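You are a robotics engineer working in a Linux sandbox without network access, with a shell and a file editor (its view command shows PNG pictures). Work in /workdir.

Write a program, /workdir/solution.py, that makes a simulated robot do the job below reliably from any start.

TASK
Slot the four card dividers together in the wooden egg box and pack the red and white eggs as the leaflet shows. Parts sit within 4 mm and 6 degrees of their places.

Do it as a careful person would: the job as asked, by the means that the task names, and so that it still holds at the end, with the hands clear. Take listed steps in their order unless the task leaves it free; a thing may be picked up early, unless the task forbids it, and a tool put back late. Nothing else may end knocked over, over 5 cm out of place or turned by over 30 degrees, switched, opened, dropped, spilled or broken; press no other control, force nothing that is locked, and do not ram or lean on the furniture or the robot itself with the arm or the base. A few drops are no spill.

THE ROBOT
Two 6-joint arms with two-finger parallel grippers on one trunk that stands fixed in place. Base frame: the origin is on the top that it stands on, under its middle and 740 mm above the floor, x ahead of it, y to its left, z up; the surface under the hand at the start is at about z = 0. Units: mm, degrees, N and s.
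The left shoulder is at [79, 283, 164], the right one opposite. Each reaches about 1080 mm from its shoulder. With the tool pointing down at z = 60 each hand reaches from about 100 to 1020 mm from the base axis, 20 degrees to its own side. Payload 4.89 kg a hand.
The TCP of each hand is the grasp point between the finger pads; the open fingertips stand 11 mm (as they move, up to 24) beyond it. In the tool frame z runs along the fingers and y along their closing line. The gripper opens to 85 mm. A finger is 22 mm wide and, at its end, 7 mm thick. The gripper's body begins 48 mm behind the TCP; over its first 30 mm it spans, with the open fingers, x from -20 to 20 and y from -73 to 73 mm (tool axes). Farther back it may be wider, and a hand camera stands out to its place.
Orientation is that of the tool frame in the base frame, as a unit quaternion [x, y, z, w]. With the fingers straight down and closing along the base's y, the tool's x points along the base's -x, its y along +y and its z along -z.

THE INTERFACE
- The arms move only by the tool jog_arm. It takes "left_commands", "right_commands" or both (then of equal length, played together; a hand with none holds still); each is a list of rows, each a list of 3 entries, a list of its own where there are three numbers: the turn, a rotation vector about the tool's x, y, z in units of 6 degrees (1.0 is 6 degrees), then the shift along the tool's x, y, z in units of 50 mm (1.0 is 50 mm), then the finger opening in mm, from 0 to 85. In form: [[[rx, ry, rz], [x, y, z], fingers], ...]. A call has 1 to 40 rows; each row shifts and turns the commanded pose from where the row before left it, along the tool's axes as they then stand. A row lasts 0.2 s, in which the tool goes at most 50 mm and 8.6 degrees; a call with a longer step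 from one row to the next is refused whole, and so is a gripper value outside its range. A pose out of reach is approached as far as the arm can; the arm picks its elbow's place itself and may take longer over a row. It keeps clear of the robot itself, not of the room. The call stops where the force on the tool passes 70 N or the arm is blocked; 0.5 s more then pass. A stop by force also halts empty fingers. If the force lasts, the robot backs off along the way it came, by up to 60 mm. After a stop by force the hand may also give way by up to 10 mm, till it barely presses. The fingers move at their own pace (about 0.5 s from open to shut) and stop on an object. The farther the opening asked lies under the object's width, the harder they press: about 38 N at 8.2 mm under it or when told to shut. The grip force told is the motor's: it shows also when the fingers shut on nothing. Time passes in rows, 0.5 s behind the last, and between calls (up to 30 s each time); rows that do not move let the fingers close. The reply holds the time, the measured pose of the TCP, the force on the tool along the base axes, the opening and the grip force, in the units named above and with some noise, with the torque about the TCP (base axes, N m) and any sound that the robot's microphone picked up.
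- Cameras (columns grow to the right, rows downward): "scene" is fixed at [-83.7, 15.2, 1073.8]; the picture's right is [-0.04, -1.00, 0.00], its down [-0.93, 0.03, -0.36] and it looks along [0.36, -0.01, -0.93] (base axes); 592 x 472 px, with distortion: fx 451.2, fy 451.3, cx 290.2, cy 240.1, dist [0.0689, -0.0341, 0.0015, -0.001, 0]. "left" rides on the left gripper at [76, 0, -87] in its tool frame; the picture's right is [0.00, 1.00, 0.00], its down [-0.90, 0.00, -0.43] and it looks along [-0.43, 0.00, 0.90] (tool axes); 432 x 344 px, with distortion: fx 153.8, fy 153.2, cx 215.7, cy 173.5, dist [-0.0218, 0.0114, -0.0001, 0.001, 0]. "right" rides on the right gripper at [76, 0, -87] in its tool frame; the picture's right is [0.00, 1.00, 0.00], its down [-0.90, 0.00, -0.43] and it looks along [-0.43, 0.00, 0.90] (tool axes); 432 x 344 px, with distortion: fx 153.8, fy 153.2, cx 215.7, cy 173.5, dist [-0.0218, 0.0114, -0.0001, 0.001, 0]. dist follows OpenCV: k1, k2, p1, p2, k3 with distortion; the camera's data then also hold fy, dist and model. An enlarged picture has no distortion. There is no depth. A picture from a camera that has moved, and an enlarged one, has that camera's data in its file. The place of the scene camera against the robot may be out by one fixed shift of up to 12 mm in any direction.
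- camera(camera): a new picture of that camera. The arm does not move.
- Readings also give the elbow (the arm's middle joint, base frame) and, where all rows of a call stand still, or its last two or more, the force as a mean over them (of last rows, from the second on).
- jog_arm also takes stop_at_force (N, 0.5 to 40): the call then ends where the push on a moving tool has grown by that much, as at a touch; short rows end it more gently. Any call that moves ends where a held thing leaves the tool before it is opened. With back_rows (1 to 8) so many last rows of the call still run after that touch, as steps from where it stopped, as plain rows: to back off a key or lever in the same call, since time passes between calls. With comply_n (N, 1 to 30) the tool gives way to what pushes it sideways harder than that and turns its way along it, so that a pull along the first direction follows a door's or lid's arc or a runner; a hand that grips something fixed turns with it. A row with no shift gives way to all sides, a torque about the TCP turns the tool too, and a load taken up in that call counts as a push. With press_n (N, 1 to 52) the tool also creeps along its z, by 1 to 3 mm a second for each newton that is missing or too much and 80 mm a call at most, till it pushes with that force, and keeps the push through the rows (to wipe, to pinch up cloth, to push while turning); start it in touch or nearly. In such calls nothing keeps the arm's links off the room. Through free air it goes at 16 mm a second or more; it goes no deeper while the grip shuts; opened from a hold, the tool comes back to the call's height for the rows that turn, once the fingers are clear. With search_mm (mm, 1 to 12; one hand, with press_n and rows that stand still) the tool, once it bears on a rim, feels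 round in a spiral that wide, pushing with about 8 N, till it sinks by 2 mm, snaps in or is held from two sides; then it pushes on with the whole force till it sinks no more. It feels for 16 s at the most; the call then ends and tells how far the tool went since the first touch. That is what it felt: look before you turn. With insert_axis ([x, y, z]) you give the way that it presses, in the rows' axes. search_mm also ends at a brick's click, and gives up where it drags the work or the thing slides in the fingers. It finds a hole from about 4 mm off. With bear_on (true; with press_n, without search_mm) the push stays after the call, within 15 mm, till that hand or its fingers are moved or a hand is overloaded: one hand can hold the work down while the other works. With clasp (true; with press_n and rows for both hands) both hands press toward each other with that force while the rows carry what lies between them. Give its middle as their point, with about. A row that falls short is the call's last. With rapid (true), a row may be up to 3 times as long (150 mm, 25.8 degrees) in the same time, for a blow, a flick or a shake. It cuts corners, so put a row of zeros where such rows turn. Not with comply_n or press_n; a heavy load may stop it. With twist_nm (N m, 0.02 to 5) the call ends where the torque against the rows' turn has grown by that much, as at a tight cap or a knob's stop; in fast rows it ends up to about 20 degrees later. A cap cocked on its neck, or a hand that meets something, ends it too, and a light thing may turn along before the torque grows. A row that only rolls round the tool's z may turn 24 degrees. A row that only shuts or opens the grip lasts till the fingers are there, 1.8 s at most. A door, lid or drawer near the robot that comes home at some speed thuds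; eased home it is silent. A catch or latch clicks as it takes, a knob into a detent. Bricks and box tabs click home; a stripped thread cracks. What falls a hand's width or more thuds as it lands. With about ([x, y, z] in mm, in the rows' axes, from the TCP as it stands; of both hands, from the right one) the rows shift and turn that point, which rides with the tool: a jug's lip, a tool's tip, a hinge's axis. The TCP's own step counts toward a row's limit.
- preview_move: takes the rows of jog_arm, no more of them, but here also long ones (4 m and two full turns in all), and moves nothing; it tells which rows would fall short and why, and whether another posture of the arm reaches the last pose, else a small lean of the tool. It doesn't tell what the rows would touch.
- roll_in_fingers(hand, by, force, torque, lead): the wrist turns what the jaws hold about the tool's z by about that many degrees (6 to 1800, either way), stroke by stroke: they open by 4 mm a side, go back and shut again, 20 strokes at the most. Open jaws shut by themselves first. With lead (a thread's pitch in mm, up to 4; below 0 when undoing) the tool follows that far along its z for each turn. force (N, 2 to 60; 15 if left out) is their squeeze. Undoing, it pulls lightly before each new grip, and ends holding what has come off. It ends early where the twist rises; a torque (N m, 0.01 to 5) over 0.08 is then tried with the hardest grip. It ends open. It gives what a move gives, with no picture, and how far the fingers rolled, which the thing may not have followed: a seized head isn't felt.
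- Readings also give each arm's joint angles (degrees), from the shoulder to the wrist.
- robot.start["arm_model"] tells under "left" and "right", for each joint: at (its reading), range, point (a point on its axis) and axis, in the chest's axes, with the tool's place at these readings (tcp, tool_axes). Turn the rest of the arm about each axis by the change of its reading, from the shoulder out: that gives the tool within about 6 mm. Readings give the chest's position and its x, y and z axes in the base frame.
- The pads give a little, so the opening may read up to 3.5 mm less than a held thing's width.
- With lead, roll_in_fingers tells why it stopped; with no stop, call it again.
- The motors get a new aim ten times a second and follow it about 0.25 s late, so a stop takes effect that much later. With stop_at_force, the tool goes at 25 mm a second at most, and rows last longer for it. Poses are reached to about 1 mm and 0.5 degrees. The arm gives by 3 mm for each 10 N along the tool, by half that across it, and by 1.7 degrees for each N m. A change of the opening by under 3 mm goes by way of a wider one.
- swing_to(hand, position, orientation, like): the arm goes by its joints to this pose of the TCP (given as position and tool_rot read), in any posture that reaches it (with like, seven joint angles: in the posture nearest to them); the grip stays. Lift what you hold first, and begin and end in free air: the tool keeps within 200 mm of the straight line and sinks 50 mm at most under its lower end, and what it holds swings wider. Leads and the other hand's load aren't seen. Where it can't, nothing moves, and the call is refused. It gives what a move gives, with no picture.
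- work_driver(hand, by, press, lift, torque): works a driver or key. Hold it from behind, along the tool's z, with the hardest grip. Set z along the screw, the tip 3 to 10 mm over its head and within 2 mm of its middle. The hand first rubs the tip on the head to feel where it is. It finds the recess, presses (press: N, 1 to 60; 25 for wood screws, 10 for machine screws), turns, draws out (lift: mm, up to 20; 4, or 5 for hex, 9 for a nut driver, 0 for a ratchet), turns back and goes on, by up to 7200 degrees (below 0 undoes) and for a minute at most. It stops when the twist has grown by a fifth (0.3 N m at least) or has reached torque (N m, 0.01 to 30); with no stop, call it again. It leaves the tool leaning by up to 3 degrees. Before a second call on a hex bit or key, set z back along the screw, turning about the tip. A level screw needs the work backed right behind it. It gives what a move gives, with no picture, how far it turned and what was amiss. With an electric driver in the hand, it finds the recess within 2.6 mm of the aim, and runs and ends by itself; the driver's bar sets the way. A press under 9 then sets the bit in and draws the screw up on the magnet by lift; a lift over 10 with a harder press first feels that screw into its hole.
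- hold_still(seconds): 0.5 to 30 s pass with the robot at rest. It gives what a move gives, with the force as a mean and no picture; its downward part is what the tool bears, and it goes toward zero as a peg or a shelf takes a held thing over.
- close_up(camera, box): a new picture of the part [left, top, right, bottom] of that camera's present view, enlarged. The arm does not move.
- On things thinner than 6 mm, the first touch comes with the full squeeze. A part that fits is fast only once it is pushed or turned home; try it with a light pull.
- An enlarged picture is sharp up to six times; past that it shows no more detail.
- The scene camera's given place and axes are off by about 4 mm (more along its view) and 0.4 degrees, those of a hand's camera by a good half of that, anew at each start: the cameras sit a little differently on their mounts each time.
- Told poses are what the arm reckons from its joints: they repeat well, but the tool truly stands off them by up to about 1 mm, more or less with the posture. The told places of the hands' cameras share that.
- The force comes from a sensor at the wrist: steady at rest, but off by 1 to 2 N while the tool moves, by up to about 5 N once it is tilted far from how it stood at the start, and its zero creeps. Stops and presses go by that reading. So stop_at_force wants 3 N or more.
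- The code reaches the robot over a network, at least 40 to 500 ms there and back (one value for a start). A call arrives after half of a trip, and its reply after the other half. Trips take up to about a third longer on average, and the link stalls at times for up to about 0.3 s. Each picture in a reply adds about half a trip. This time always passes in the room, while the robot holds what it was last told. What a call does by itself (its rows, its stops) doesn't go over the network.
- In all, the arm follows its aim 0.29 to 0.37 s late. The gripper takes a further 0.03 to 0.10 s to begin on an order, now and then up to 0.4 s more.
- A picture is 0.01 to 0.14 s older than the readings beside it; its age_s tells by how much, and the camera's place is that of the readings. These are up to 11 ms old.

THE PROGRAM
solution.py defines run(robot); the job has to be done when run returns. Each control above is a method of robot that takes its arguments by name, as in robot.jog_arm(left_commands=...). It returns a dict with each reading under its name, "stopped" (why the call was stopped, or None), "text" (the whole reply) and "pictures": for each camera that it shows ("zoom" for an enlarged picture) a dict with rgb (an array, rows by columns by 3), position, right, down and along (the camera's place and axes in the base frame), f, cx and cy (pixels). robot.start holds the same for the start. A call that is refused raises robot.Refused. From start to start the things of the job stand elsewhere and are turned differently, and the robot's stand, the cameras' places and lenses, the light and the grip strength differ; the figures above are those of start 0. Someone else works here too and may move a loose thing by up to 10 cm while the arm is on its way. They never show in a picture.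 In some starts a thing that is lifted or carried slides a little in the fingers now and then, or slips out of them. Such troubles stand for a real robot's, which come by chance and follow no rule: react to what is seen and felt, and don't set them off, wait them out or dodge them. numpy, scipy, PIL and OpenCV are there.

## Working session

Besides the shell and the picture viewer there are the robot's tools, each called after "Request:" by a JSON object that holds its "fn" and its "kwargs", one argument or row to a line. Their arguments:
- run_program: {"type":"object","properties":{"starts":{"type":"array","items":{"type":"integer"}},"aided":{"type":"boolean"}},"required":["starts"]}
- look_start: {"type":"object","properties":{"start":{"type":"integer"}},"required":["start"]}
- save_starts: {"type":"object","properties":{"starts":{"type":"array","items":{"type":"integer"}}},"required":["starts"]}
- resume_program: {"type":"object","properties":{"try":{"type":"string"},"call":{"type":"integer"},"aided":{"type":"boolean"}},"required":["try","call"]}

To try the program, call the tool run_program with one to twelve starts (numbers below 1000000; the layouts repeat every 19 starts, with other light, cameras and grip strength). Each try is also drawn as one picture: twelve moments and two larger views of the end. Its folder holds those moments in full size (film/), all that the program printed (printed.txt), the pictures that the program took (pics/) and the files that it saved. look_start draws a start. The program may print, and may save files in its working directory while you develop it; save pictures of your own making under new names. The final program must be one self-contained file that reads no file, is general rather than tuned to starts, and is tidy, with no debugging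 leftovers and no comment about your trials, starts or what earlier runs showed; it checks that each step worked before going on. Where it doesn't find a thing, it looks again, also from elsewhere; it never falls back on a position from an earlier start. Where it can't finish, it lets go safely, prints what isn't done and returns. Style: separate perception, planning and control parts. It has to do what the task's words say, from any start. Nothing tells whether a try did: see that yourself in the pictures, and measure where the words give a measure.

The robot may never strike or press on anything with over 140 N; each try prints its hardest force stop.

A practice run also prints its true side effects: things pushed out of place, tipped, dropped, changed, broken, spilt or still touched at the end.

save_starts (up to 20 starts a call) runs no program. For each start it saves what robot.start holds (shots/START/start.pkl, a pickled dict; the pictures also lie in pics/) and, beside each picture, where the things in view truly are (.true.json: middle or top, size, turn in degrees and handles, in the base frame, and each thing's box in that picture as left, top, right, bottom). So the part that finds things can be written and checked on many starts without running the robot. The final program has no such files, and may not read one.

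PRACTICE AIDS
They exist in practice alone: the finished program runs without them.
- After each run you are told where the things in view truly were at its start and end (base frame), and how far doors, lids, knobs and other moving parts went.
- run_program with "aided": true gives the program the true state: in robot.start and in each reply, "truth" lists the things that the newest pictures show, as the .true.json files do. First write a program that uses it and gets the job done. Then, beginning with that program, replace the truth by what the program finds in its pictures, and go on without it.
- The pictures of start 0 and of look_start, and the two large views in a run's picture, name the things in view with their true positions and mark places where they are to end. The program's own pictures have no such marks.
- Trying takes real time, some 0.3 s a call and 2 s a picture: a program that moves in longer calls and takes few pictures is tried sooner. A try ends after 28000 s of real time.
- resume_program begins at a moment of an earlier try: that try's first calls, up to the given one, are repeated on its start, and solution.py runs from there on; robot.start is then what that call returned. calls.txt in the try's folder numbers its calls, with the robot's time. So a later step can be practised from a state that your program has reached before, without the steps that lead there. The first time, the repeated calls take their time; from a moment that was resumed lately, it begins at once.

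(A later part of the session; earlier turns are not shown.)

```bash
cd /workdir && cat parts/22_cards.py parts/23_eggs.py parts/24_room.py
```

```text
# =============================================================================
# Perception: cards
# =============================================================================


def spot_cards(view, around, reach):
    """Rough poses of upright cards: long, thin stripes that are bluer than both their sides."""
    step = 2.0
    steps = np.arange(-reach - 85, reach + 85, step)
    points = grid(steps, steps, RACK_CARD_TOP - 6)
    candidates = []
    for yaw in np.arange(0.0, 180.0, 2.0):
        frame = Pose.level(around[0], around[1], yaw)
        cool = coolness(view.sample(frame.to_world(points)))
        ridge = np.nan_to_num(np.tanh((cool - np.maximum(shifted(cool, 7, 1), shifted(cool, -7, 1))) / 0.3))
        halves = along_mean(ridge, CARD_HALF_LENGTH / step, 0)
        ends = np.stack([shifted(halves, sign * CARD_HALF_LENGTH / 2 / step, 0) for sign in (1, -1)])
        score = (ends.mean(axis=0) + ends.min(axis=0)) / 2
        for place in zip(*np.nonzero((score > 0.35) & (score == ndimage.maximum_filter(score, (41, 11))))):
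            candidates.append((score[place], Pose.level(*frame.to_world(points[place])[:2], yaw, RACK_CARD_TOP)))
    cards = []
    for _, card in sorted(candidates, key=lambda candidate: -candidate[0]):
        if all((np.abs(other.to_local(card.origin)[:2]) > (110, 22)).any() for other in cards):
            cards.append(card)
    return cards


def _edge_place(profile, places, blur):
    """Where a profile falls most steeply, and by how much per mm."""
    step = places[1] - places[0]
    slope = np.nan_to_num(-ndimage.gaussian_filter1d(profile, blur / abs(step), order=1)) / abs(step)
    peak = int(slope.argmax())
    return places[0] + step * peak_place(slope, peak), slope[peak]


def _card_colour(view, points):
    """Blue less red, without logarithms, so that an edge lies midway between its two sides."""
    logs = view.sample(points)
    colours = np.exp(logs - seen_mean(logs.reshape(-1, 3), 0, 0.05))
    return colours[..., 2] - colours[..., 0]


def card_sides(view, card, alongs, reach):
    """Rows of: place along the card, and the two sides of its stripe there, in the card's frame."""
    across = np.arange(-reach - 6, reach + 6, 0.1)
    rows = []
    for along in alongs:
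        points = card.to_world(grid(along + np.linspace(-4, 4, 25), across))
        profile = seen_mean(_card_colour(view, points), 0)
        smooth = np.nan_to_num(ndimage.gaussian_filter1d(profile, 8), nan=-9)
        top = int(np.where(np.abs(across) <= reach, smooth, -9).argmax())
        left, left_slope = _edge_place(profile[top:top + 60], across[top:top + 60], 0.3)
        right, right_slope = _edge_place(profile[top::-1][:60], across[top::-1][:60], 0.3) if top else (0, 0)
        if min(left_slope, right_slope) > 0.12:
            rows.append((along, right, left))
    return np.reshape(rows, (-1, 3))


def card_overhang(view, card, sign, reach):
    """How much farther along its length the card lies, going by one of its ends; None if that isn't seen."""
    alongs = sign * (CARD_HALF_LENGTH + np.arange(-reach, reach + 6, 0.1))
    profile = seen_mean(coolness(view.sample(card.to_world(grid(alongs, np.linspace(-0.9, 0.9, 9))))), 1)
    along, slope = _edge_place(profile, alongs, max(0.4, view.pixel_size(card.origin)))
    if slope < 0.1:
        return None
    corners = [(CARD_HALF_LENGTH - 1, 0), (CARD_HALF_LENGTH, -1), (CARD_HALF_LENGTH, 1.5 - CARD_HEIGHT)]
    seen = card.to_world([along, 0, 0])
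    return sign * min(sign * card.to_local(view.onto_height(seen, card.to_world([along, 0, z])[2]))[0] - x
                      for x, z in corners)


def card_line(view, guess, reach):
    """The guess moved sideways onto the top edge that the picture shows, or None."""
    card = guess
    for _ in range(2):
        sides = card_sides(view, card, [-72, -60, -48, -37, -15, -5, 5, 15, 37, 48, 60, 72], reach)
        if len(sides) < 7:
            return None
        camera_side = card.to_local(view.camera.origin)[1] > sides[:, 1:].mean()
        middles = sides[:, 1] + CARD_THICKNESS / 2 if camera_side else sides[:, 2] - CARD_THICKNESS / 2
        line = least_squares(lambda v: v[0] + v[1] * sides[:, 0] - middles, [np.median(middles), 0],
                             loss="cauchy", f_scale=0.3)
        if (np.abs(line.fun) < 0.6).sum() < 6:
            return None
        card = card @ Pose.level(0, line.x[0], np.degrees(line.x[1]))
    return card


def card_rise(view, seat):
    """How far the two ends of a card stand over their seat, seen from aside; None if no card is there."""
    line = card_line(view, seat, 7.0)
    if line is None:
        return None
    _, aside, above = seat.to_local(view.camera.origin)
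    offsets = seat.to_local(line.to_world([[-70, 0, 0], [70, 0, 0]]))[:, 1]
    return above * offsets / (offsets - aside)


def fit_card(view, guess, reach=7.0):
    """The exact pose of an upright card from a close picture, or None."""
    card = card_line(view, guess, reach)
    if card is None:
        return None
    shift = card_overhang(view, card, np.sign(card.to_local(view.camera.origin)[0]), 2 * reach)
    return None if shift is None else card @ Pose.level(shift, 0, 0)


def notch_contrast(view, card):
    """How strongly the card's top edge is broken where its two slots would open."""
    offsets = np.arange(-10, 10.01, 0.25)
    beside = np.abs(offsets) > 5.5
    contrasts = []
    for slot in (GROOVE_OFFSET, -GROOVE_OFFSET):
        strip = view.sample(card.to_world(grid(slot + offsets, np.linspace(-0.7, 0.7, 7)))).mean(axis=1)
        if np.isfinite(strip).all():
            strip = ndimage.gaussian_filter1d(strip, 2.0, axis=0)
            slope, level = np.polyfit(offsets[beside], strip[beside], 1)
            deviation = np.abs(strip - level - offsets[:, None] * slope).max(axis=1)
            contrasts.append(deviation[~beside].max() - deviation[beside].max())
    return float(np.mean(contrasts)) if contrasts else np.nan


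def side_by_side(cards):
    """The largest group of cards that stand parallel in a row, as in the rack."""
    def beside(a, b):
        return abs(wrap(a.yaw - b.yaw, 180)) < 7 and (np.abs(a.to_local(b.origin)[:2]) < (25, 140)).all()

    return max(([b for b in cards if beside(a, b)] for a in cards), key=len, default=[])


def held_card(view, load):
    """How a card sits in the fingers now, from its end under the camera; None if that isn't seen."""
    pose = view.tool @ load.pose
    shift = card_overhang(view, pose, np.sign(pose.to_local(view.camera.origin)[0]), 14.0)
    return None if shift is None else replace(load, pose=load.pose @ Pose.level(shift, 0, 0))


# =============================================================================
# Perception: eggs
# =============================================================================

OUTLINE_ANGLES = np.linspace(0, 2 * np.pi, 60, endpoint=False)


@dataclass(frozen=True, eq=False)
class Outline:
    """The lines of sight that graze an egg in one picture."""
    origin: np.ndarray
    rays: np.ndarray
    noise: float
    share: float        # of the outline in sight that showed an edge

    def misfit(self, centre, axis):
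        offsets = centre + EGG_SPHERE_PLACES[:, None] * axis - self.origin
        squares = (offsets ** 2).sum(axis=1) - (self.rays @ offsets.T) ** 2
        return (np.sqrt(np.maximum(squares, 0)) - EGG_SPHERE_RADII).min(axis=1)


def spot_eggs(view):
    """Red and white blobs of an egg's size, as upright eggs that still have to be confirmed."""
    points = MAP_POINTS + UP * 26
    logs = view.sample(points) - view.table_colour()
    seen = np.isfinite(logs[..., 0])
    logs = np.nan_to_num(logs).astype(np.float32)
    red = cv2.distanceTransform((redness(logs) > 0.35).astype(np.uint8), cv2.DIST_L2, 5) * MAP_STEP
    pale = np.where(redness(logs) < 0.2, logs[..., 2], np.minimum(logs[..., 2], 0))
    white = cv2.erode(pale, disc(3)) - cv2.morphologyEx(cv2.medianBlur(pale, 5), cv2.MORPH_OPEN, disc(12))
    white *= cv2.blur(coolness(logs), (5, 5)) > 0.1
    eggs = []
    for colour, score, least in (("red", red, 11.0), ("white", white, 0.25)):
        score = score * seen
        smooth = cv2.GaussianBlur(score, (0, 0), 2.0)
        while smooth.max() > 0.45 * least and len(eggs) < 30:
            place = np.unravel_index(smooth.argmax(), smooth.shape)
            if score[place] > least:
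                eggs.append(Egg(colour, points[place], UP))
            smooth[np.linalg.norm(points - points[place], axis=-1) < 31] = 0
    return eggs


def _across_sight(view, point):
    sight = unit(point - view.camera.origin)
    first = unit(np.cross(view.camera.axes[:, 1], sight))
    return sight, np.array([first, np.cross(sight, first)])


def _egg_colour(logs, colour):
    return redness(logs) if colour == "red" else logs[..., 2] + 0.5 * coolness(logs) - redness(logs)


def _ellipse_radii(major, direction):
    angles = OUTLINE_ANGLES - direction
    return 1 / np.hypot(np.cos(angles) / major, np.sin(angles) / EGG_RADIUS)


def rough_outline(view, egg, reach):
    """The ellipse of an egg's size with the best edge near the egg: its middle, radii and long axis."""
    _, basis = _across_sight(view, egg.centre)
    steps = np.arange(-reach - 32.0, reach + 32.1, 0.5)
    image = _egg_colour(view.sample(egg.centre + grid(steps, steps)[..., :2] @ basis), egg.colour)
    slopes = np.nan_to_num(np.stack([ndimage.gaussian_filter(image, 2.0, order=order, truncate=2.5)
                                     for order in ((1, 0), (0, 1))], axis=-1))[::2, ::2] * 2
    slopes /= np.linalg.norm(slopes, axis=-1, keepdims=True) + 0.06
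    shifts = grid(np.arange(-reach, reach + 1), np.arange(-reach, reach + 1))[..., :2].reshape(-1, 1, 2)
    spokes = np.stack([np.cos(OUTLINE_ANGLES), np.sin(OUTLINE_ANGLES)], axis=-1)
    best_score, best = -np.inf, None
    for major, direction in itertools.product((22.0, 23.7, 25.4, 27.1, 28.8), np.arange(12) * np.pi / 12):
        ring = spokes * _ellipse_radii(major, direction)[:, None]
        tangents = unit(np.roll(ring, -1, axis=0) - np.roll(ring, 1, axis=0))
        cells = np.round(shifts + ring - steps[0]).astype(int)
        score = dot(slopes[cells[..., 0], cells[..., 1]], tangents[:, ::-1] * [-1, 1]).mean(axis=1)
        if score.max() > best_score:
            best_score, best = score.max(), (shifts[score.argmax(), 0], major, direction)
    shift, major, direction = best
    return egg.centre + shift @ basis, _ellipse_radii(major, direction), heading(np.degrees(direction))[:2] @ basis


def trace_outline(view, colour, middle, radii, reach):
    """The sharpest edge within reach of an expected outline."""
    _, basis = _across_sight(view, middle)
    step = 0.15
    offsets = np.arange(-reach - 1.5, reach + 1.5, step)
    bands = []
    for spread in np.linspace(-0.035, 0.035, 5):
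        angles = OUTLINE_ANGLES + spread
        spokes = np.stack([np.cos(angles), np.sin(angles)], axis=-1) @ basis
        lengths = np.interp(angles, OUTLINE_ANGLES, radii, period=2 * np.pi)[:, None] + offsets
        bands.append(view.sample(middle + spokes[:, None] * lengths[..., None]))
    colours = np.exp(np.mean(bands, axis=0))
    blur = min(max(0.25, 0.6 * view.pixel_size(middle)), 0.5) / step
    slopes = -ndimage.gaussian_filter1d(colours, blur, axis=1, order=1) / colours.mean(axis=1, keepdims=True) / step
    strength = _egg_colour(slopes, colour)
    if colour == "white":
        strength = np.maximum(strength, 0.35 * np.linalg.norm(slopes, axis=-1))
    in_sight = np.isfinite(strength).all(axis=1)
    inside = np.flatnonzero(np.abs(offsets) <= reach)
    points = []
    for k in np.flatnonzero(in_sight):
        peak = inside[strength[k, inside].argmax()]
        if inside[0] < peak < inside[-1] and strength[k, peak] > (0.12 if colour == "red" else 0.07):
            length = radii[k] + offsets[0] + step * peak_place(strength[k], peak)
            points.append(middle + length * heading(np.degrees(OUTLINE_ANGLES[k]))[:2] @ basis)
    rays = unit(np.reshape(points, (-1, 3)) - view.camera.origin)
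    return Outline(view.camera.origin, rays, 0.12 + 0.2 * view.pixel_size(middle), len(rays) / max(in_sight.sum(), 1))


def retrace_outline(view, egg, reach):
    """The edge near where this egg's outline would be."""
    sight, basis = _across_sight(view, egg.centre)
    spokes = np.stack([np.cos(OUTLINE_ANGLES), np.sin(OUTLINE_ANGLES)], axis=-1) @ basis
    radii = np.full(len(spokes), 24.0)
    for _ in range(5):
        rays = unit(egg.centre + spokes * radii[:, None] - view.camera.origin)
        radii -= Outline(view.camera.origin, rays, 0.0, 0.0).misfit(egg.centre, egg.axis)
    return trace_outline(view, egg.colour, egg.centre, radii, reach)


def fit_egg(outlines, guess, axis_play, support=None, place_play=30.0):
    """The egg that fits the outlines, and the cost of that fit.

    The last outline fixes the place; the earlier ones may shift a little and mainly tell the axis.
    The plays say how far axis and place are expected to differ from the guess.
    """
    first = unit(np.cross(guess.axis, [0.6, 0.8, 0.1]))
    sideways = np.array([first, np.cross(guess.axis, first)])

    def egg_of(values):
        return Egg(guess.colour, guess.centre + values[:3], unit(guess.axis + np.radians(values[3:5]) @ sideways))

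    def residuals(values):
        egg = egg_of(values)
        slips = np.append(values[5:], np.zeros(3)).reshape(-1, 3)
        misfits = np.concatenate([outline.misfit(egg.centre + slip, egg.axis) / outline.noise
                                  for outline, slip in zip(outlines, slips)])
        robust = 0.5 * misfits / np.sqrt(1 + (misfits / 2.5) ** 2)
        resting = [] if support is None else [(egg.foot - support) / 0.8]
        return np.concatenate([robust, values[:3] / place_play, values[3:5] / axis_play, values[5:] / 1.2, resting])

    fit = least_squares(residuals, np.zeros(2 + 3 * len(outlines)), max_nfev=25)
    return egg_of(fit.x), 2 * fit.cost


def outline_fits(outline, egg, least=0.6):
    """Whether enough of the outline in sight lies where this egg would have it."""
    on_egg = np.abs(outline.misfit(egg.centre, egg.axis)) < 3 * outline.noise
    return on_egg.sum() >= 16 and on_egg.mean() * outline.share >= least


def measure_egg(view, guess, support, reach=12):
    """An egg near the guess, upright or not, that rests at about this height; or None."""
    earlier = guess.outlines[-2:]
    middle, radii, long_axis = rough_outline(view, guess, reach)
    outline = trace_outline(view, guess.colour, middle, radii, 2.8)
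    if len(outline.rays) < 16:
        return None
    sight, _ = _across_sight(view, middle)
    tilted = [np.cos(angle) * sight + np.sin(angle) * long_axis for angle in np.radians([-125, -55, 55, 125])]
    results = []
    for axis, play in [(UP, 0.1)] + [(axis, 200.0) for axis in tilted + [guess.axis]]:
        egg = Egg(guess.colour, middle, axis).resting_on(support)
        egg = replace(egg, centre=view.onto_height(middle, egg.centre[2]))
        egg, _ = fit_egg([replace(o, noise=1.0) for o in [*earlier, outline]], egg, play, support)
        egg, cost = fit_egg([*earlier, outline], egg, play, support)
        unlikely = 0 if play < 1 else 10 if 55 < egg.tilt < 125 else 18
        results.append((cost * (1 if play < 1 else 1.25) + unlikely, egg, play))
    _, egg, play = min(results, key=lambda result: result[0])
    outline = retrace_outline(view, egg, 1.2)
    egg, _ = fit_egg([*earlier, outline], egg, play, support)
    return replace(egg, outlines=(*earlier, outline)) if outline_fits(outline, egg) else None


def held_egg(view, load):
    """How an egg sits in the fingers now, in the tool's frame; None if the picture doesn't tell."""
    guess = load.moved(view.tool)
    middle, radii, _ = rough_outline(view, guess, 10)
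    outline = trace_outline(view, guess.colour, middle, radii, 2.8)
    if len(outline.rays) < 16:
        return None
    egg, _ = fit_egg([replace(outline, noise=1.0)], guess, 3.0, place_play=5.0)
    outline = retrace_outline(view, egg, 1.2)
    egg, _ = fit_egg([outline], replace(egg, axis=guess.axis), 3.0, place_play=5.0)
    return egg.moved(view.tool.inverse()) if outline_fits(outline, egg) else None


# =============================================================================
# Perception: the leaflet, the tray and the cloth
# =============================================================================

MAP_STEP = 3.0
MAP_POINTS = grid(np.arange(*WORK_X, MAP_STEP), np.arange(*WORK_Y, MAP_STEP))
PLAN_MIDDLE, PLAN_PITCH = (67.0, -128.0), 31.5      # the leaflet's view from above, up and along the sheet


def sheet_frame(leaflet):
    """Axes in the printed face: x up the sheet from the middle of its lower edge, y along that edge."""
    return leaflet @ Pose(np.zeros(3), turn([0.0, LEAFLET_LEAN - 90.0, 0.0]))


def leaflet_corners(leaflet):
    sides = [-LEAFLET_WIDTH / 2 - 4, LEAFLET_WIDTH / 2 + 4]
    return np.concatenate([sheet_frame(leaflet).to_world(block_corners([0, LEAFLET_LENGTH], sides, [0])),
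                           leaflet.to_world(block_corners([LEAFLET_DEPTH], sides, [0]))])


def find_leaflet(views):
    """A level frame at the middle of the leaflet's lower edge, from its bright margin."""
    half = LEAFLET_WIDTH / 2
    border = [((0, y), (1, 0)) for y in np.linspace(10 - half, half - 10, 24)]
    border += [((LEAFLET_LENGTH, y), (-1, 0)) for y in np.linspace(10 - half, half - 10, 8)]
    border += [((x, side * half), (0, -side)) for x in np.linspace(10, LEAFLET_LENGTH - 10, 14) for side in (1, -1)]
    places, inward = (np.pad(np.array(column, float), ((0, 0), (0, 1))) for column in zip(*border))

    def best_of(xs, ys, yaws, gap):
        origins = grid(xs, ys).reshape(-1, 1, 3)
        results = []
        for yaw in yaws:
            sheet = sheet_frame(Pose.level(0, 0, yaw))
            steps = [view.sample(origins + sheet.to_world(places + gap * inward))[..., 2]
                     - view.sample(origins + sheet.to_world(places - gap * inward))[..., 2] for view in views]
            score = np.nan_to_num(seen_mean(np.clip(np.hstack(steps) / 0.5, -1, 1), 1, 0.35))
            results.append((score.max(), *origins[score.argmax(), 0, :2], yaw))
        return max(results)

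    _, x, y, yaw = best_of(np.arange(330.0, 680.0, 8.0), np.arange(-520.0, 450.0, 10.0), range(-36, 37, 3), 9.0)
    near = np.arange(-12.0, 12.1, 1.5)
    score, x, y, yaw = best_of(x + near, y + near, yaw + np.arange(-3.0, 3.1, 0.5), 3.0)
    return Pose.level(x, y, yaw) if score > 0.45 else None


def read_plan(view, leaflet):
    """The colours in the leaflet's view from above, by (ahead, left) cell; None if they aren't plain."""
    patch = grid(np.linspace(-6, 6, 5), np.linspace(-6, 6, 5)).reshape(1, -1, 3)
    middles = np.array([[*(np.array(PLAN_MIDDLE) + PLAN_PITCH * np.array(cell)), 0.0] for cell in CELLS])
    sheet = sheet_frame(leaflet)
    around = view.sample(sheet.to_world(grid(*(np.linspace(-60, 60, 41) + middle for middle in PLAN_MIDDLE))))
    if np.isfinite(around).mean() < 0.7:
        return None
    paper = np.nanpercentile(coolness(around), 85)
    best_score, best = 0.7, None
    for shift in grid(np.arange(-9.0, 9.1, 1.5), np.arange(-9.0, 9.1, 1.5)).reshape(-1, 3):
        logs = view.sample(sheet.to_world(middles[:, None] + patch + shift))
        red = (redness(logs) > 0.3).mean(axis=1)
        white = ((redness(logs) < 0.15) & (coolness(logs) > paper - 0.3)).mean(axis=1)
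        if np.maximum(red, white).min() > best_score:
            best_score = np.maximum(red, white).min()
            best = {cell: "red" if r > w else "white" for cell, r, w in zip(CELLS, red, white)}
    return best


def _large_patches(mask, least_area):
    count, labels, stats, _ = cv2.connectedComponentsWithStats(mask)
    return [labels == k for k in range(1, count) if stats[k, cv2.CC_STAT_AREA] * MAP_STEP ** 2 > least_area]


def find_clutter(view, leaflet, box):
    """Masks, on the table map, of the grey tray and the yellow cloth."""
    logs = view.sample(MAP_POINTS + UP * TRAY_PLATE) - view.table_colour()
    in_front = leaflet.to_local(MAP_POINTS)
    in_front = (in_front[..., 0] < -8) | (np.abs(in_front[..., 1]) > LEAFLET_WIDTH / 2 + 90)
    grey = cv2.morphologyEx(((coolness(logs) > 0.22) & in_front).astype(np.uint8), cv2.MORPH_OPEN, disc(2))
    tray = np.zeros(grey.shape, np.uint8)
    cores = _large_patches(cv2.morphologyEx(ndimage.binary_fill_holes(grey).astype(np.uint8), cv2.MORPH_OPEN,
                                            disc(33 / MAP_STEP)), 15000)
    for core in cores:
        middle, size, angle = cv2.minAreaRect(cv2.findNonZero(core.astype(np.uint8)))
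        cv2.fillConvexPoly(tray, np.round(cv2.boxPoints((middle, size, angle))).astype(np.int32), 1)

    logs = view.sample(MAP_POINTS + UP * 12) - view.table_colour()
    outside_box = np.abs(box.to_local(MAP_POINTS)[..., :2]).max(axis=-1) > BOX_OUTER + 25
    yellow = ((logs[..., 1] - logs[..., 2] > 0.3) & outside_box).astype(np.uint8)
    yellow = cv2.morphologyEx(cv2.morphologyEx(yellow, cv2.MORPH_OPEN, disc(1)), cv2.MORPH_CLOSE, disc(4))
    cloth = np.zeros(yellow.shape, bool)
    for patch in _large_patches(yellow, 2500):
        cloth |= ndimage.binary_fill_holes(patch)
    return tray > 0, cloth
```

```bash
cd /workdir && cat parts/31_scene.py parts/32_routes.py parts/40_control.py
```

```text
# =============================================================================
# Planning: what stands where, and how much room a hand has
# =============================================================================

SIDE_LIMIT = 612.0          # the arms stay to the right of this y
UNSEEN_HEIGHT = 300.0       # before the first look, anything may stand this high
RACK_HALF_SIZE, CLOTH_HEIGHT = (95.0, 24.0), 66.0


def prism_distance(sideways, upward):
    """Signed distance from an upright prism, given the distances from its side and its top."""
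    return np.hypot(np.maximum(sideways, 0), np.maximum(upward, 0)) + np.minimum(np.maximum(sideways, upward), 0)


class Patch:
    """A region of the table."""

    def __init__(self, mask=np.zeros(MAP_POINTS.shape[:2], bool)):
        self.mask = mask
        self.distances = np.full(mask.shape, 1000.0)
        if mask.any():
            self.distances = (ndimage.distance_transform_edt(~mask) - ndimage.distance_transform_edt(mask)) * MAP_STEP

    def distance(self, points):
        cells = np.round((points[..., :2] - MAP_POINTS[0, 0, :2]) / MAP_STEP).astype(int)
        cells = np.clip(cells, 0, np.array(self.mask.shape) - 1)
        return self.distances[cells[..., 0], cells[..., 1]]


@dataclass
class Scene:
    leaflet: Pose = None
    plan: dict = None                               # cell -> colour
    box: Pose = None
    tray: Patch = field(default_factory=Patch)
    cloth: Patch = field(default_factory=Patch)
    rack: list = field(default_factory=list)        # the poses that cards have in it
    cards: list = field(default_factory=list)       # those not yet in the box
    filled: list = field(default_factory=list)      # the grooves that hold a card
    eggs: list = field(default_factory=list)        # loose and packed

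    def remove(self, thing):
        self.eggs = [egg for egg in self.eggs if egg is not thing]
        self.cards = [card for card in self.cards if card is not thing]

    def without(self, thing):
        scene = replace(self)
        scene.remove(thing)
        return scene

    def missing(self):
        """Whether a card or an egg that the job needs hasn't been found."""
        colours = [egg.colour for egg in self.eggs]
        return (len(self.cards) + len(self.filled) < len(GROOVES)
                or any(colours.count(colour) < list(self.plan.values()).count(colour) for colour in ("red", "white")))

    def left_to_do(self):
        cells = CELLS if self.box is None or self.plan is None else self.open_cells()
        return f"{len(GROOVES) - len(self.filled)} dividers and {len(cells)} eggs are not in their places"

    def in_box(self, point):
        return bool(np.abs(self.box.to_local(point)[:2]).max() < BOX_OUTER)

    def move_box(self, box):
        """Take the box's new place, along with what lies in it."""
        if self.box is not None:
            box = Pose(box.origin, turn(UP * (self.box.yaw + wrap(box.yaw - self.box.yaw, 90))))
            self.eggs = [egg.moved(box @ self.box.inverse()) if self.in_box(egg.centre) else egg for egg in self.eggs]
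        self.box = box

    def support(self, point):
        """The height of what an egg rests on here."""
        if self.in_box(point):
            return self.box.origin[2] + BOX_FLOOR
        if any((np.abs(slot.to_local(point)[:2]) < RACK_HALF_SIZE).all() for slot in self.rack):
            return RACK_HEIGHT
        return TRAY_PLATE if self.tray.distance(point) < 0 else 0.0

    def cell_of(self, egg):
        """The cell in which this egg sits as the leaflet shows, or None."""
        for cell in CELLS:
            offset = egg.centre - cell_centre(self.box, cell)
            if self.plan[cell] == egg.colour and egg.tilt < 5 and np.hypot(*offset[:2]) < 3 and abs(offset[2]) < 5:
                return cell
        return None

    def loose_eggs(self):
        return [egg for egg in self.eggs if self.cell_of(egg) is None]

    def open_cells(self):
        packed = [self.cell_of(egg) for egg in self.eggs]
        return [cell for cell in CELLS if cell not in packed]

    def distance(self, points):
        """How far these points lie from anything but the robot."""
        if self.leaflet is None:
            return points[..., 2] - UNSEEN_HEIGHT
        sheet = sheet_frame(self.leaflet).to_local(points)
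        beyond = np.stack([sheet[..., 2], np.abs(sheet[..., 1]) - LEAFLET_WIDTH / 2,
                           points[..., 2] - LEAFLET_LENGTH * np.cos(np.radians(LEAFLET_LEAN))])
        back_wall = self.leaflet.origin[0] + LEAFLET_DEPTH + 20 - points[..., 0]
        distance = np.minimum.reduce([points[..., 2], beyond.max(axis=0) - 5, back_wall, SIDE_LIMIT - points[..., 1]])
        low = points[..., 2] < 150
        distance[low] = np.minimum(distance[low], self.distance_from_things(points[low]))
        return distance

    def distance_from_things(self, points):
        heights = points[:, 2]
        cloth = self.cloth.distance(points)
        parts = [prism_distance(self.tray.distance(points) + 8, heights - TRAY_CUPS),
                 prism_distance(cloth, heights - np.clip(25 - cloth, 25, CLOTH_HEIGHT))]
        cards = [card.pose for card in self.cards]
        if self.box is not None:
            out = np.abs(self.box.to_local(points)[:, :2]).max(axis=1)
            parts.append(prism_distance(out - BOX_OUTER, heights - BOX_FLOOR))
            parts.append(prism_distance(np.maximum(out - BOX_OUTER, BOX_INNER - out), heights - BOX_RIM))
            cards += [self.box @ groove for groove in self.filled]
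        half_card = np.array([CARD_HALF_LENGTH, CARD_THICKNESS / 2, CARD_HEIGHT / 2])
        parts += [block_distance(card.to_local(points), -UP * half_card[2], half_card) for card in cards]
        parts += [block_distance(slot.to_local(points), -UP * RACK_CARD_TOP, [*RACK_HALF_SIZE, RACK_HEIGHT])
                  for slot in self.rack]
        for egg in self.eggs:
            spheres = egg.spheres[::3]
            parts.append((cdist(points, spheres[:, :3]) - spheres[:, 3]).min(axis=1))
        return np.minimum.reduce(parts)


@dataclass(frozen=True, eq=False)
class Hand:
    """An arm as planning sees it; its load is an egg or a card in the tool's frame."""
    side: str
    pose: Pose
    opening: float
    load: object = None

    @property
    def posture(self):
        return Posture(self.side, [self.pose])

    def _spheres(self, body_margin):
        parts = [finger_spheres(self.opening), hand_spheres(self.opening) + [0, 0, 0, body_margin]]
        return np.concatenate(parts + ([] if self.load is None else [self.load.spheres]))

    def room(self, poses, scene):
        """At each pose, the least gap to the things around; body and links must keep farther off than the fingers."""
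        posture, spheres = Posture(self.side, poses), self._spheres(4.0)
        links, radii = posture.link_spheres(["elbow", "forearm", "wrist 1", "wrist 2", "wrist 3"])
        points = np.concatenate([posture.carried(spheres[:, :3]), links], axis=1)
        return (scene.distance(points) - np.append(spheres[:, 3], radii + 12)).min(axis=1)

    def slack(self, poses, other=None):
        """At each pose, how much nearer the arm may come to the robot itself; below zero where it can't stand."""
        posture, spheres = Posture(self.side, poses), self._spheres(0.0)
        spheres = spheres[(spheres[:, 3] > 1) | (spheres[:, 2] > fingertip_reach(self.opening) - 2)]
        hand = posture.carried(spheres[:, :3]), spheres[:, 3]
        wrist = posture.link_spheres(["wrist 1", "wrist 2", "wrist 3"])
        links = posture.link_spheres(["shoulder", "upper arm", "elbow", "forearm"])
        trunk = ["foot", "column", "shoulder", "upper arm"]
        gaps = [posture.distance(hand[0], trunk + ["forearm"]) - hand[1] - 27,
                posture.distance(wrist[0], trunk) - wrist[1] - 27]
        gaps += [post_distance(points) - radii - margin for (points, radii), margin in ((hand, 10), (wrist, 20), (links, 20))]
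        if other is not None:
            second, frame = other.posture, other.pose
            for points, radii in (hand, wrist, links):
                gripper = block_distance(frame.to_local(points), [20, 0, -65], [80, 75, 105])
                gaps.append(np.minimum(second.distance(points), gripper) - radii - 27)
        return np.where(posture.in_range, np.concatenate(gaps, axis=1).min(axis=1), -1000.0)

    def travel_cost(self, poses):
        """The largest joint turn that each pose takes from here."""
        return np.abs(Posture(self.side, poses).joints - self.posture.joints).max(axis=1)


# =============================================================================
# Planning: routes and viewpoints
# =============================================================================

TRAVEL_ROOM = 12.0          # kept from all things on the way
TRAVEL_HEIGHT = 76.0        # fingers and load cross the table above any loose egg
SURVEY_HEIGHT = 440.0


def parking_places(side):
    """Poses in which an idle hand may wait; the outer ones swing its shoulder off the table."""
    if side == "left":
        return [Pose(np.array(place), pointing_down(0)) for place in ([450.0, 340, 430], [400.0, 335, 560])]
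    places = ([450.0, -470, 430], [330.0, -720, 380], [150.0, -790, 380], [420.0, -330, 560])
    return [Pose(np.array(place), pointing_down(bearing(place - SHOULDER))) for place in places]


def straight(start, goal):
    count = int(max(span(start.origin, goal.origin) / 12, np.linalg.norm(start.turn_to(goal)) / 5)) + 1
    return [start.toward(goal, (k + 1) / count) for k in range(count)]


def by_joints(side, start, goal):
    ends = Posture(side, [start, goal]).joints
    count = int((np.abs(ends[1] - ends[0]) / [1.5, 1.5, 2, 3, 3, 5]).max()) + 1
    return [tool_pose(side, joints) for joints in np.linspace(*ends, count + 1)[1:]]


def routes(hand, goal, other, scene):
    """Clear paths to the goal, the simplest first: up, across and down."""
    least_slack = min(0.0, hand.slack([hand.pose], other)[0] - 2)
    outermost = np.concatenate([finger_spheres(hand.opening)] + ([] if hand.load is None else [hand.load.spheres]))

    def reachable(path):
        smooth = (np.abs(np.diff(Posture(hand.side, path).joints, axis=0)) < 20).all()
        return smooth and hand.slack(path, other).min() >= least_slack

    def open_way(path):
        lowest = (Posture(hand.side, path).carried(outermost[:, :3])[..., 2] - outermost[:, 3]).min()
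        return lowest > TRAVEL_HEIGHT and reachable(path) and hand.room(path, scene).min() > TRAVEL_ROOM

    def climbs(pose):
        """Straight ways up from a pose to where there is room to travel."""
        least_room = min(hand.room([pose], scene)[0], 2.0) - 2.0
        found = []
        for lift in (0, 20, 45, 70, 95, 150, 230, 330):
            path = [pose] + straight(pose, pose.shifted(UP * lift))
            if lift and (path[-1].origin[2] > 500 or not reachable(path) or hand.room(path, scene).min() < least_room):
                break
            if open_way(path[-1:]):
                found.append(path)
        return found

    pairs = sorted(itertools.product(climbs(hand.pose), climbs(goal)), key=lambda pair: len(pair[0]) + len(pair[1]))
    for up, down in pairs:
        for across in (straight(up[-1], down[-1]), by_joints(hand.side, up[-1], down[-1])):
            if open_way(up[-1:] + across):
                yield up + across + down[::-1]

    chance = np.random.default_rng(0)
    for _ in range(150 if pairs else 0):
        up, down = pairs[chance.integers(len(pairs))]
        middle = Posture(hand.side, [up[-1], down[-1]]).joints.mean(axis=0)
        via = tool_pose(hand.side, middle + chance.normal(0, [20, 20, 25, 25, 15, 40]))
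        if open_way([via]):
            across = by_joints(hand.side, up[-1], via) + by_joints(hand.side, via, down[-1])
            if open_way(across):
                yield up + across + down[::-1]


def viewpoints(hand, target, height, scene):
    """Poses with the tool this high from which its camera sees the target from above, the nearest first."""
    offsets = (0.0, -0.2 * height, 0.3 * height, 0.6 * height)
    poses = [Pose(np.append(target[:2], height) + (offset + 30) * heading(yaw), pointing_down(yaw))
             for offset in offsets for yaw in range(-180, 180, 15)]
    usable = (hand.slack(poses) > 5) & (hand.room(poses, scene) > TRAVEL_ROOM)
    costs = hand.travel_cost(poses) + 400 * np.repeat(np.abs(offsets), 24) / height
    return [poses[k] for k in np.argsort(costs) if usable[k]]


def calibration_poses(hand, scene):
    """Poses over the box that differ in their turn about the tool and in their height."""
    poses = [Pose(np.append(scene.box.origin[:2], 115.0), pointing_down(yaw)) for yaw in range(-180, 180, 10)]
    high = [pose.shifted(UP * 150) for pose in poses]
    usable = np.flatnonzero((hand.slack(poses) > 0) & (hand.slack(high) > 0) & (hand.room(poses, scene) > TRAVEL_ROOM))
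    if not len(usable):
        return []
    rolls = Posture(hand.side, poses).joints[usable, 5]
    first, middle, last = (usable[np.abs(rolls - roll).argmin()] for roll in (-70, 20, 110))
    return [high[first], poses[first], poses[middle], poses[last], high[last]]


# =============================================================================
# Control
# =============================================================================

ROW_TURN, ROW_SHIFT, MOST_ROWS = 6.0, 50.0, 40
EGG_SQUEEZE = 9.5           # the opening asked lies this far under an egg's width


class Setback(Exception):
    """A step didn't go as expected; the job looks again and goes on from what it finds."""


def camera_pose(picture):
    axes = np.column_stack([picture["right"], picture["down"], picture["along"]])
    return Pose(np.array(picture["position"], float), Rotation.from_matrix(axes).as_matrix())


def eased(length):
    """Places, one a row, that cover a length given in full rows, starting and ending gently."""
    for count in itertools.count(1):
        speeds = np.minimum(np.minimum(np.arange(1, count + 1), np.arange(count, 0, -1)) / 4, 1)
        if speeds.sum() >= length:
            return np.cumsum(speeds) * length / speeds.sum()


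class Arm:
    """One arm with its gripper and camera."""

    def __init__(self, robot, side):
        self.robot, self.side = robot, side
        self._read(robot.start)
        self.aim, self.fingers, self.load = self.pose, 85.0, None
        self.lens = robot.start["pictures"][side]
        self.told_mount = self.mount = self.pose.inverse() @ camera_pose(self.lens)

    @property
    def hand(self):
        return Hand(self.side, self.pose, max(self.opening, self.fingers), self.load)

    def _read(self, reply):
        axes = Rotation.from_quat(reply[f"{self.side}_tool_rot"]).as_matrix()
        self.pose = Pose(np.array(reply[f"{self.side}_position"], float), axes)
        self.opening = float(reply[f"{self.side}_opening"])

    def _play(self, poses, **options):
        """Run one row for each pose, and tell whether the call was stopped."""
        rows = [[(a.turn_to(b) / ROW_TURN).tolist(), (a.to_local(b.origin) / ROW_SHIFT).tolist(), self.fingers]
                for a, b in zip([self.aim] + poses, poses)]
        try:
            reply = self.robot.jog_arm(**{f"{self.side}_commands": rows}, **options)
        except self.robot.Refused as refusal:
            raise Setback(f"a move was refused: {refusal}") from refusal
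        self._read(reply)
        self.aim = self.pose if reply["stopped"] else poses[-1]
        if self.load is not None and self.opening < self.fingers + 1.2:
            self.load = None
            raise Setback(f"the {self.side} hand has lost what it held")
        return bool(reply["stopped"])

    def can_follow(self, path):
        """Ask the robot whether it reaches every pose of a path."""
        poses = path[::-1][::len(path) // MOST_ROWS + 1][::-1]
        rows = [[(a.turn_to(b) / ROW_TURN).tolist(), (a.to_local(b.origin) / ROW_SHIFT).tolist(), self.fingers]
                for a, b in zip([self.aim] + poses, poses)]
        try:
            return "fall short" not in self.robot.preview_move(**{f"{self.side}_commands": rows})["text"]
        except self.robot.Refused:
            return False

    def follow(self, path, pace=1.0):
        """Move through free air."""
        path = [self.aim] + path
        step = 46.0 if self.load is None else 34.0
        lengths = [max(span(a.origin, b.origin) / step, np.linalg.norm(a.turn_to(b)) / 8.2) / pace
                   for a, b in zip(path, path[1:])]
        marks = np.append(0, np.cumsum(lengths) + 1e-9)
        calls = int(marks[-1] / (MOST_ROWS - 5)) + 1
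        for call in range(calls):
            places = np.interp(marks[-1] * call / calls + eased(marks[-1] / calls), marks, np.arange(len(path)))
            poses = [path[int(place)].toward(path[min(int(place) + 1, len(path) - 1)], place % 1) for place in places]
            if self._play(poses + poses[-1:]) or span(self.pose.origin, self.aim.origin) > 8:
                self.aim = self.pose
                raise Setback(f"the {self.side} arm was held up on its way")
        self.aim = self.aim.toward(self.pose, 0.3)

    def feel(self, goal, force, gentle):
        """Move straight, the last stretch slowly, and tell whether something resisted with this force."""
        length = span(goal.origin, self.aim.origin)
        brisk = max(length - gentle, 0.0)
        places = np.append(np.linspace(0, brisk, int(np.ceil(brisk / 4.8)) + 1)[1:],
                           np.linspace(brisk, length, int((length - brisk) / 1.2) + 2)[1:])
        poses = [self.aim.toward(goal, place / length) for place in places]
        return any(self._play(poses[k:k + MOST_ROWS], stop_at_force=force) for k in range(0, len(poses), MOST_ROWS))

    def withdraw(self, shift):
        self.follow([self.aim.shifted(shift)], 0.4)

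    def set_fingers(self, opening):
        self.load, self.fingers = None, float(np.clip(opening, 0, 85))
        self._play([self.aim])

    def grip(self, thing, width, squeeze):
        """Close on a thing, and tell whether the fingers stopped at its width."""
        self.set_fingers(width - squeeze)
        self._play([self.aim])
        if self.fingers + 1.2 < self.opening < width + 5:
            self.load = thing.moved(self.pose.inverse())
        return self.load is not None

    def look(self, points=None):
        """A picture of the hand's camera, enlarged to these points if there are any."""
        if points is None:
            picture = self.robot.camera(camera=self.side)["pictures"][self.side]
        else:
            local = (self.pose @ self.mount).to_local(points).reshape(-1, 3)
            size = np.array(np.shape(self.lens["rgb"])[1::-1], float)
            pixels = local[:, :2] / np.maximum(local[:, 2:], 10) * self.lens["f"] + [self.lens["cx"], self.lens["cy"]]
            low, high = np.clip([pixels.min(axis=0), pixels.max(axis=0)], 0, size)
            half = size / 2 * np.clip(((high - low) / size).max(), 1 / 6, 1)
            middle = np.clip((low + high) / 2, half, size - half)
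            box = np.round([middle - half, middle + half]).ravel().tolist()
            picture = self.robot.close_up(camera=self.side, box=box)["pictures"]["zoom"]
        return View(picture, camera_pose(picture) @ self.told_mount.inverse(), self.mount, self.opening)


class Arms:
    """Both arms, kept out of each other's way."""

    def __init__(self, robot, scene):
        self.scene = scene
        self.left, self.right = Arm(robot, "left"), Arm(robot, "right")

    def __iter__(self):
        return iter((self.left, self.right))

    def __getitem__(self, side):
        return self.left if side == "left" else self.right

    def other(self, arm):
        return self.right if arm is self.left else self.left

    def _go(self, arm, goal):
        """Move one arm while the other stands still, and tell whether there was a way."""
        if span(arm.pose.origin, goal.origin) < 2 and np.linalg.norm(arm.pose.turn_to(goal)) < 1:
            return True
        for path in itertools.islice(routes(arm.hand, goal, self.other(arm).hand, self.scene), 5):
            if arm.can_follow(path):
                arm.follow(path)
                return True
        return False

    def park(self, arm):
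        return any(self._go(arm, place) for place in parking_places(arm.side))

    def travel(self, arm, goal, then=()):
        """Take a hand to the goal; the other arm makes room for that and for the poses that follow."""
        other = self.other(arm)
        if other.pose.origin[2] < UNSEEN_HEIGHT:
            self.park(other)
        for _ in range(2):
            for place in [other.pose] + parking_places(other.side):
                clear = arm.hand.slack([goal, *then], replace(other.hand, pose=place)).min() > -4
                if clear and self._go(other, place) and self._go(arm, goal):
                    return
            self.park(arm)
        raise Setback(f"the {arm.side} hand has no clear way")

    def look(self, arm, points=None):
        """A picture in which the arms are blanked."""
        view = arm.look(points)
        for each in self:
            posture = each.hand.posture
            for name in posture.rods:
                centres, radii = posture.link_spheres([name])
                ahead = view.camera.to_local(centres[0])[:, 2] > radii
                view.hide_spheres(np.column_stack([centres[0], radii])[ahead])
        view.hide(self.other(arm).pose.to_world(block_corners([-55, 100], [-70, 70], [25, -170])))
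        return view
```

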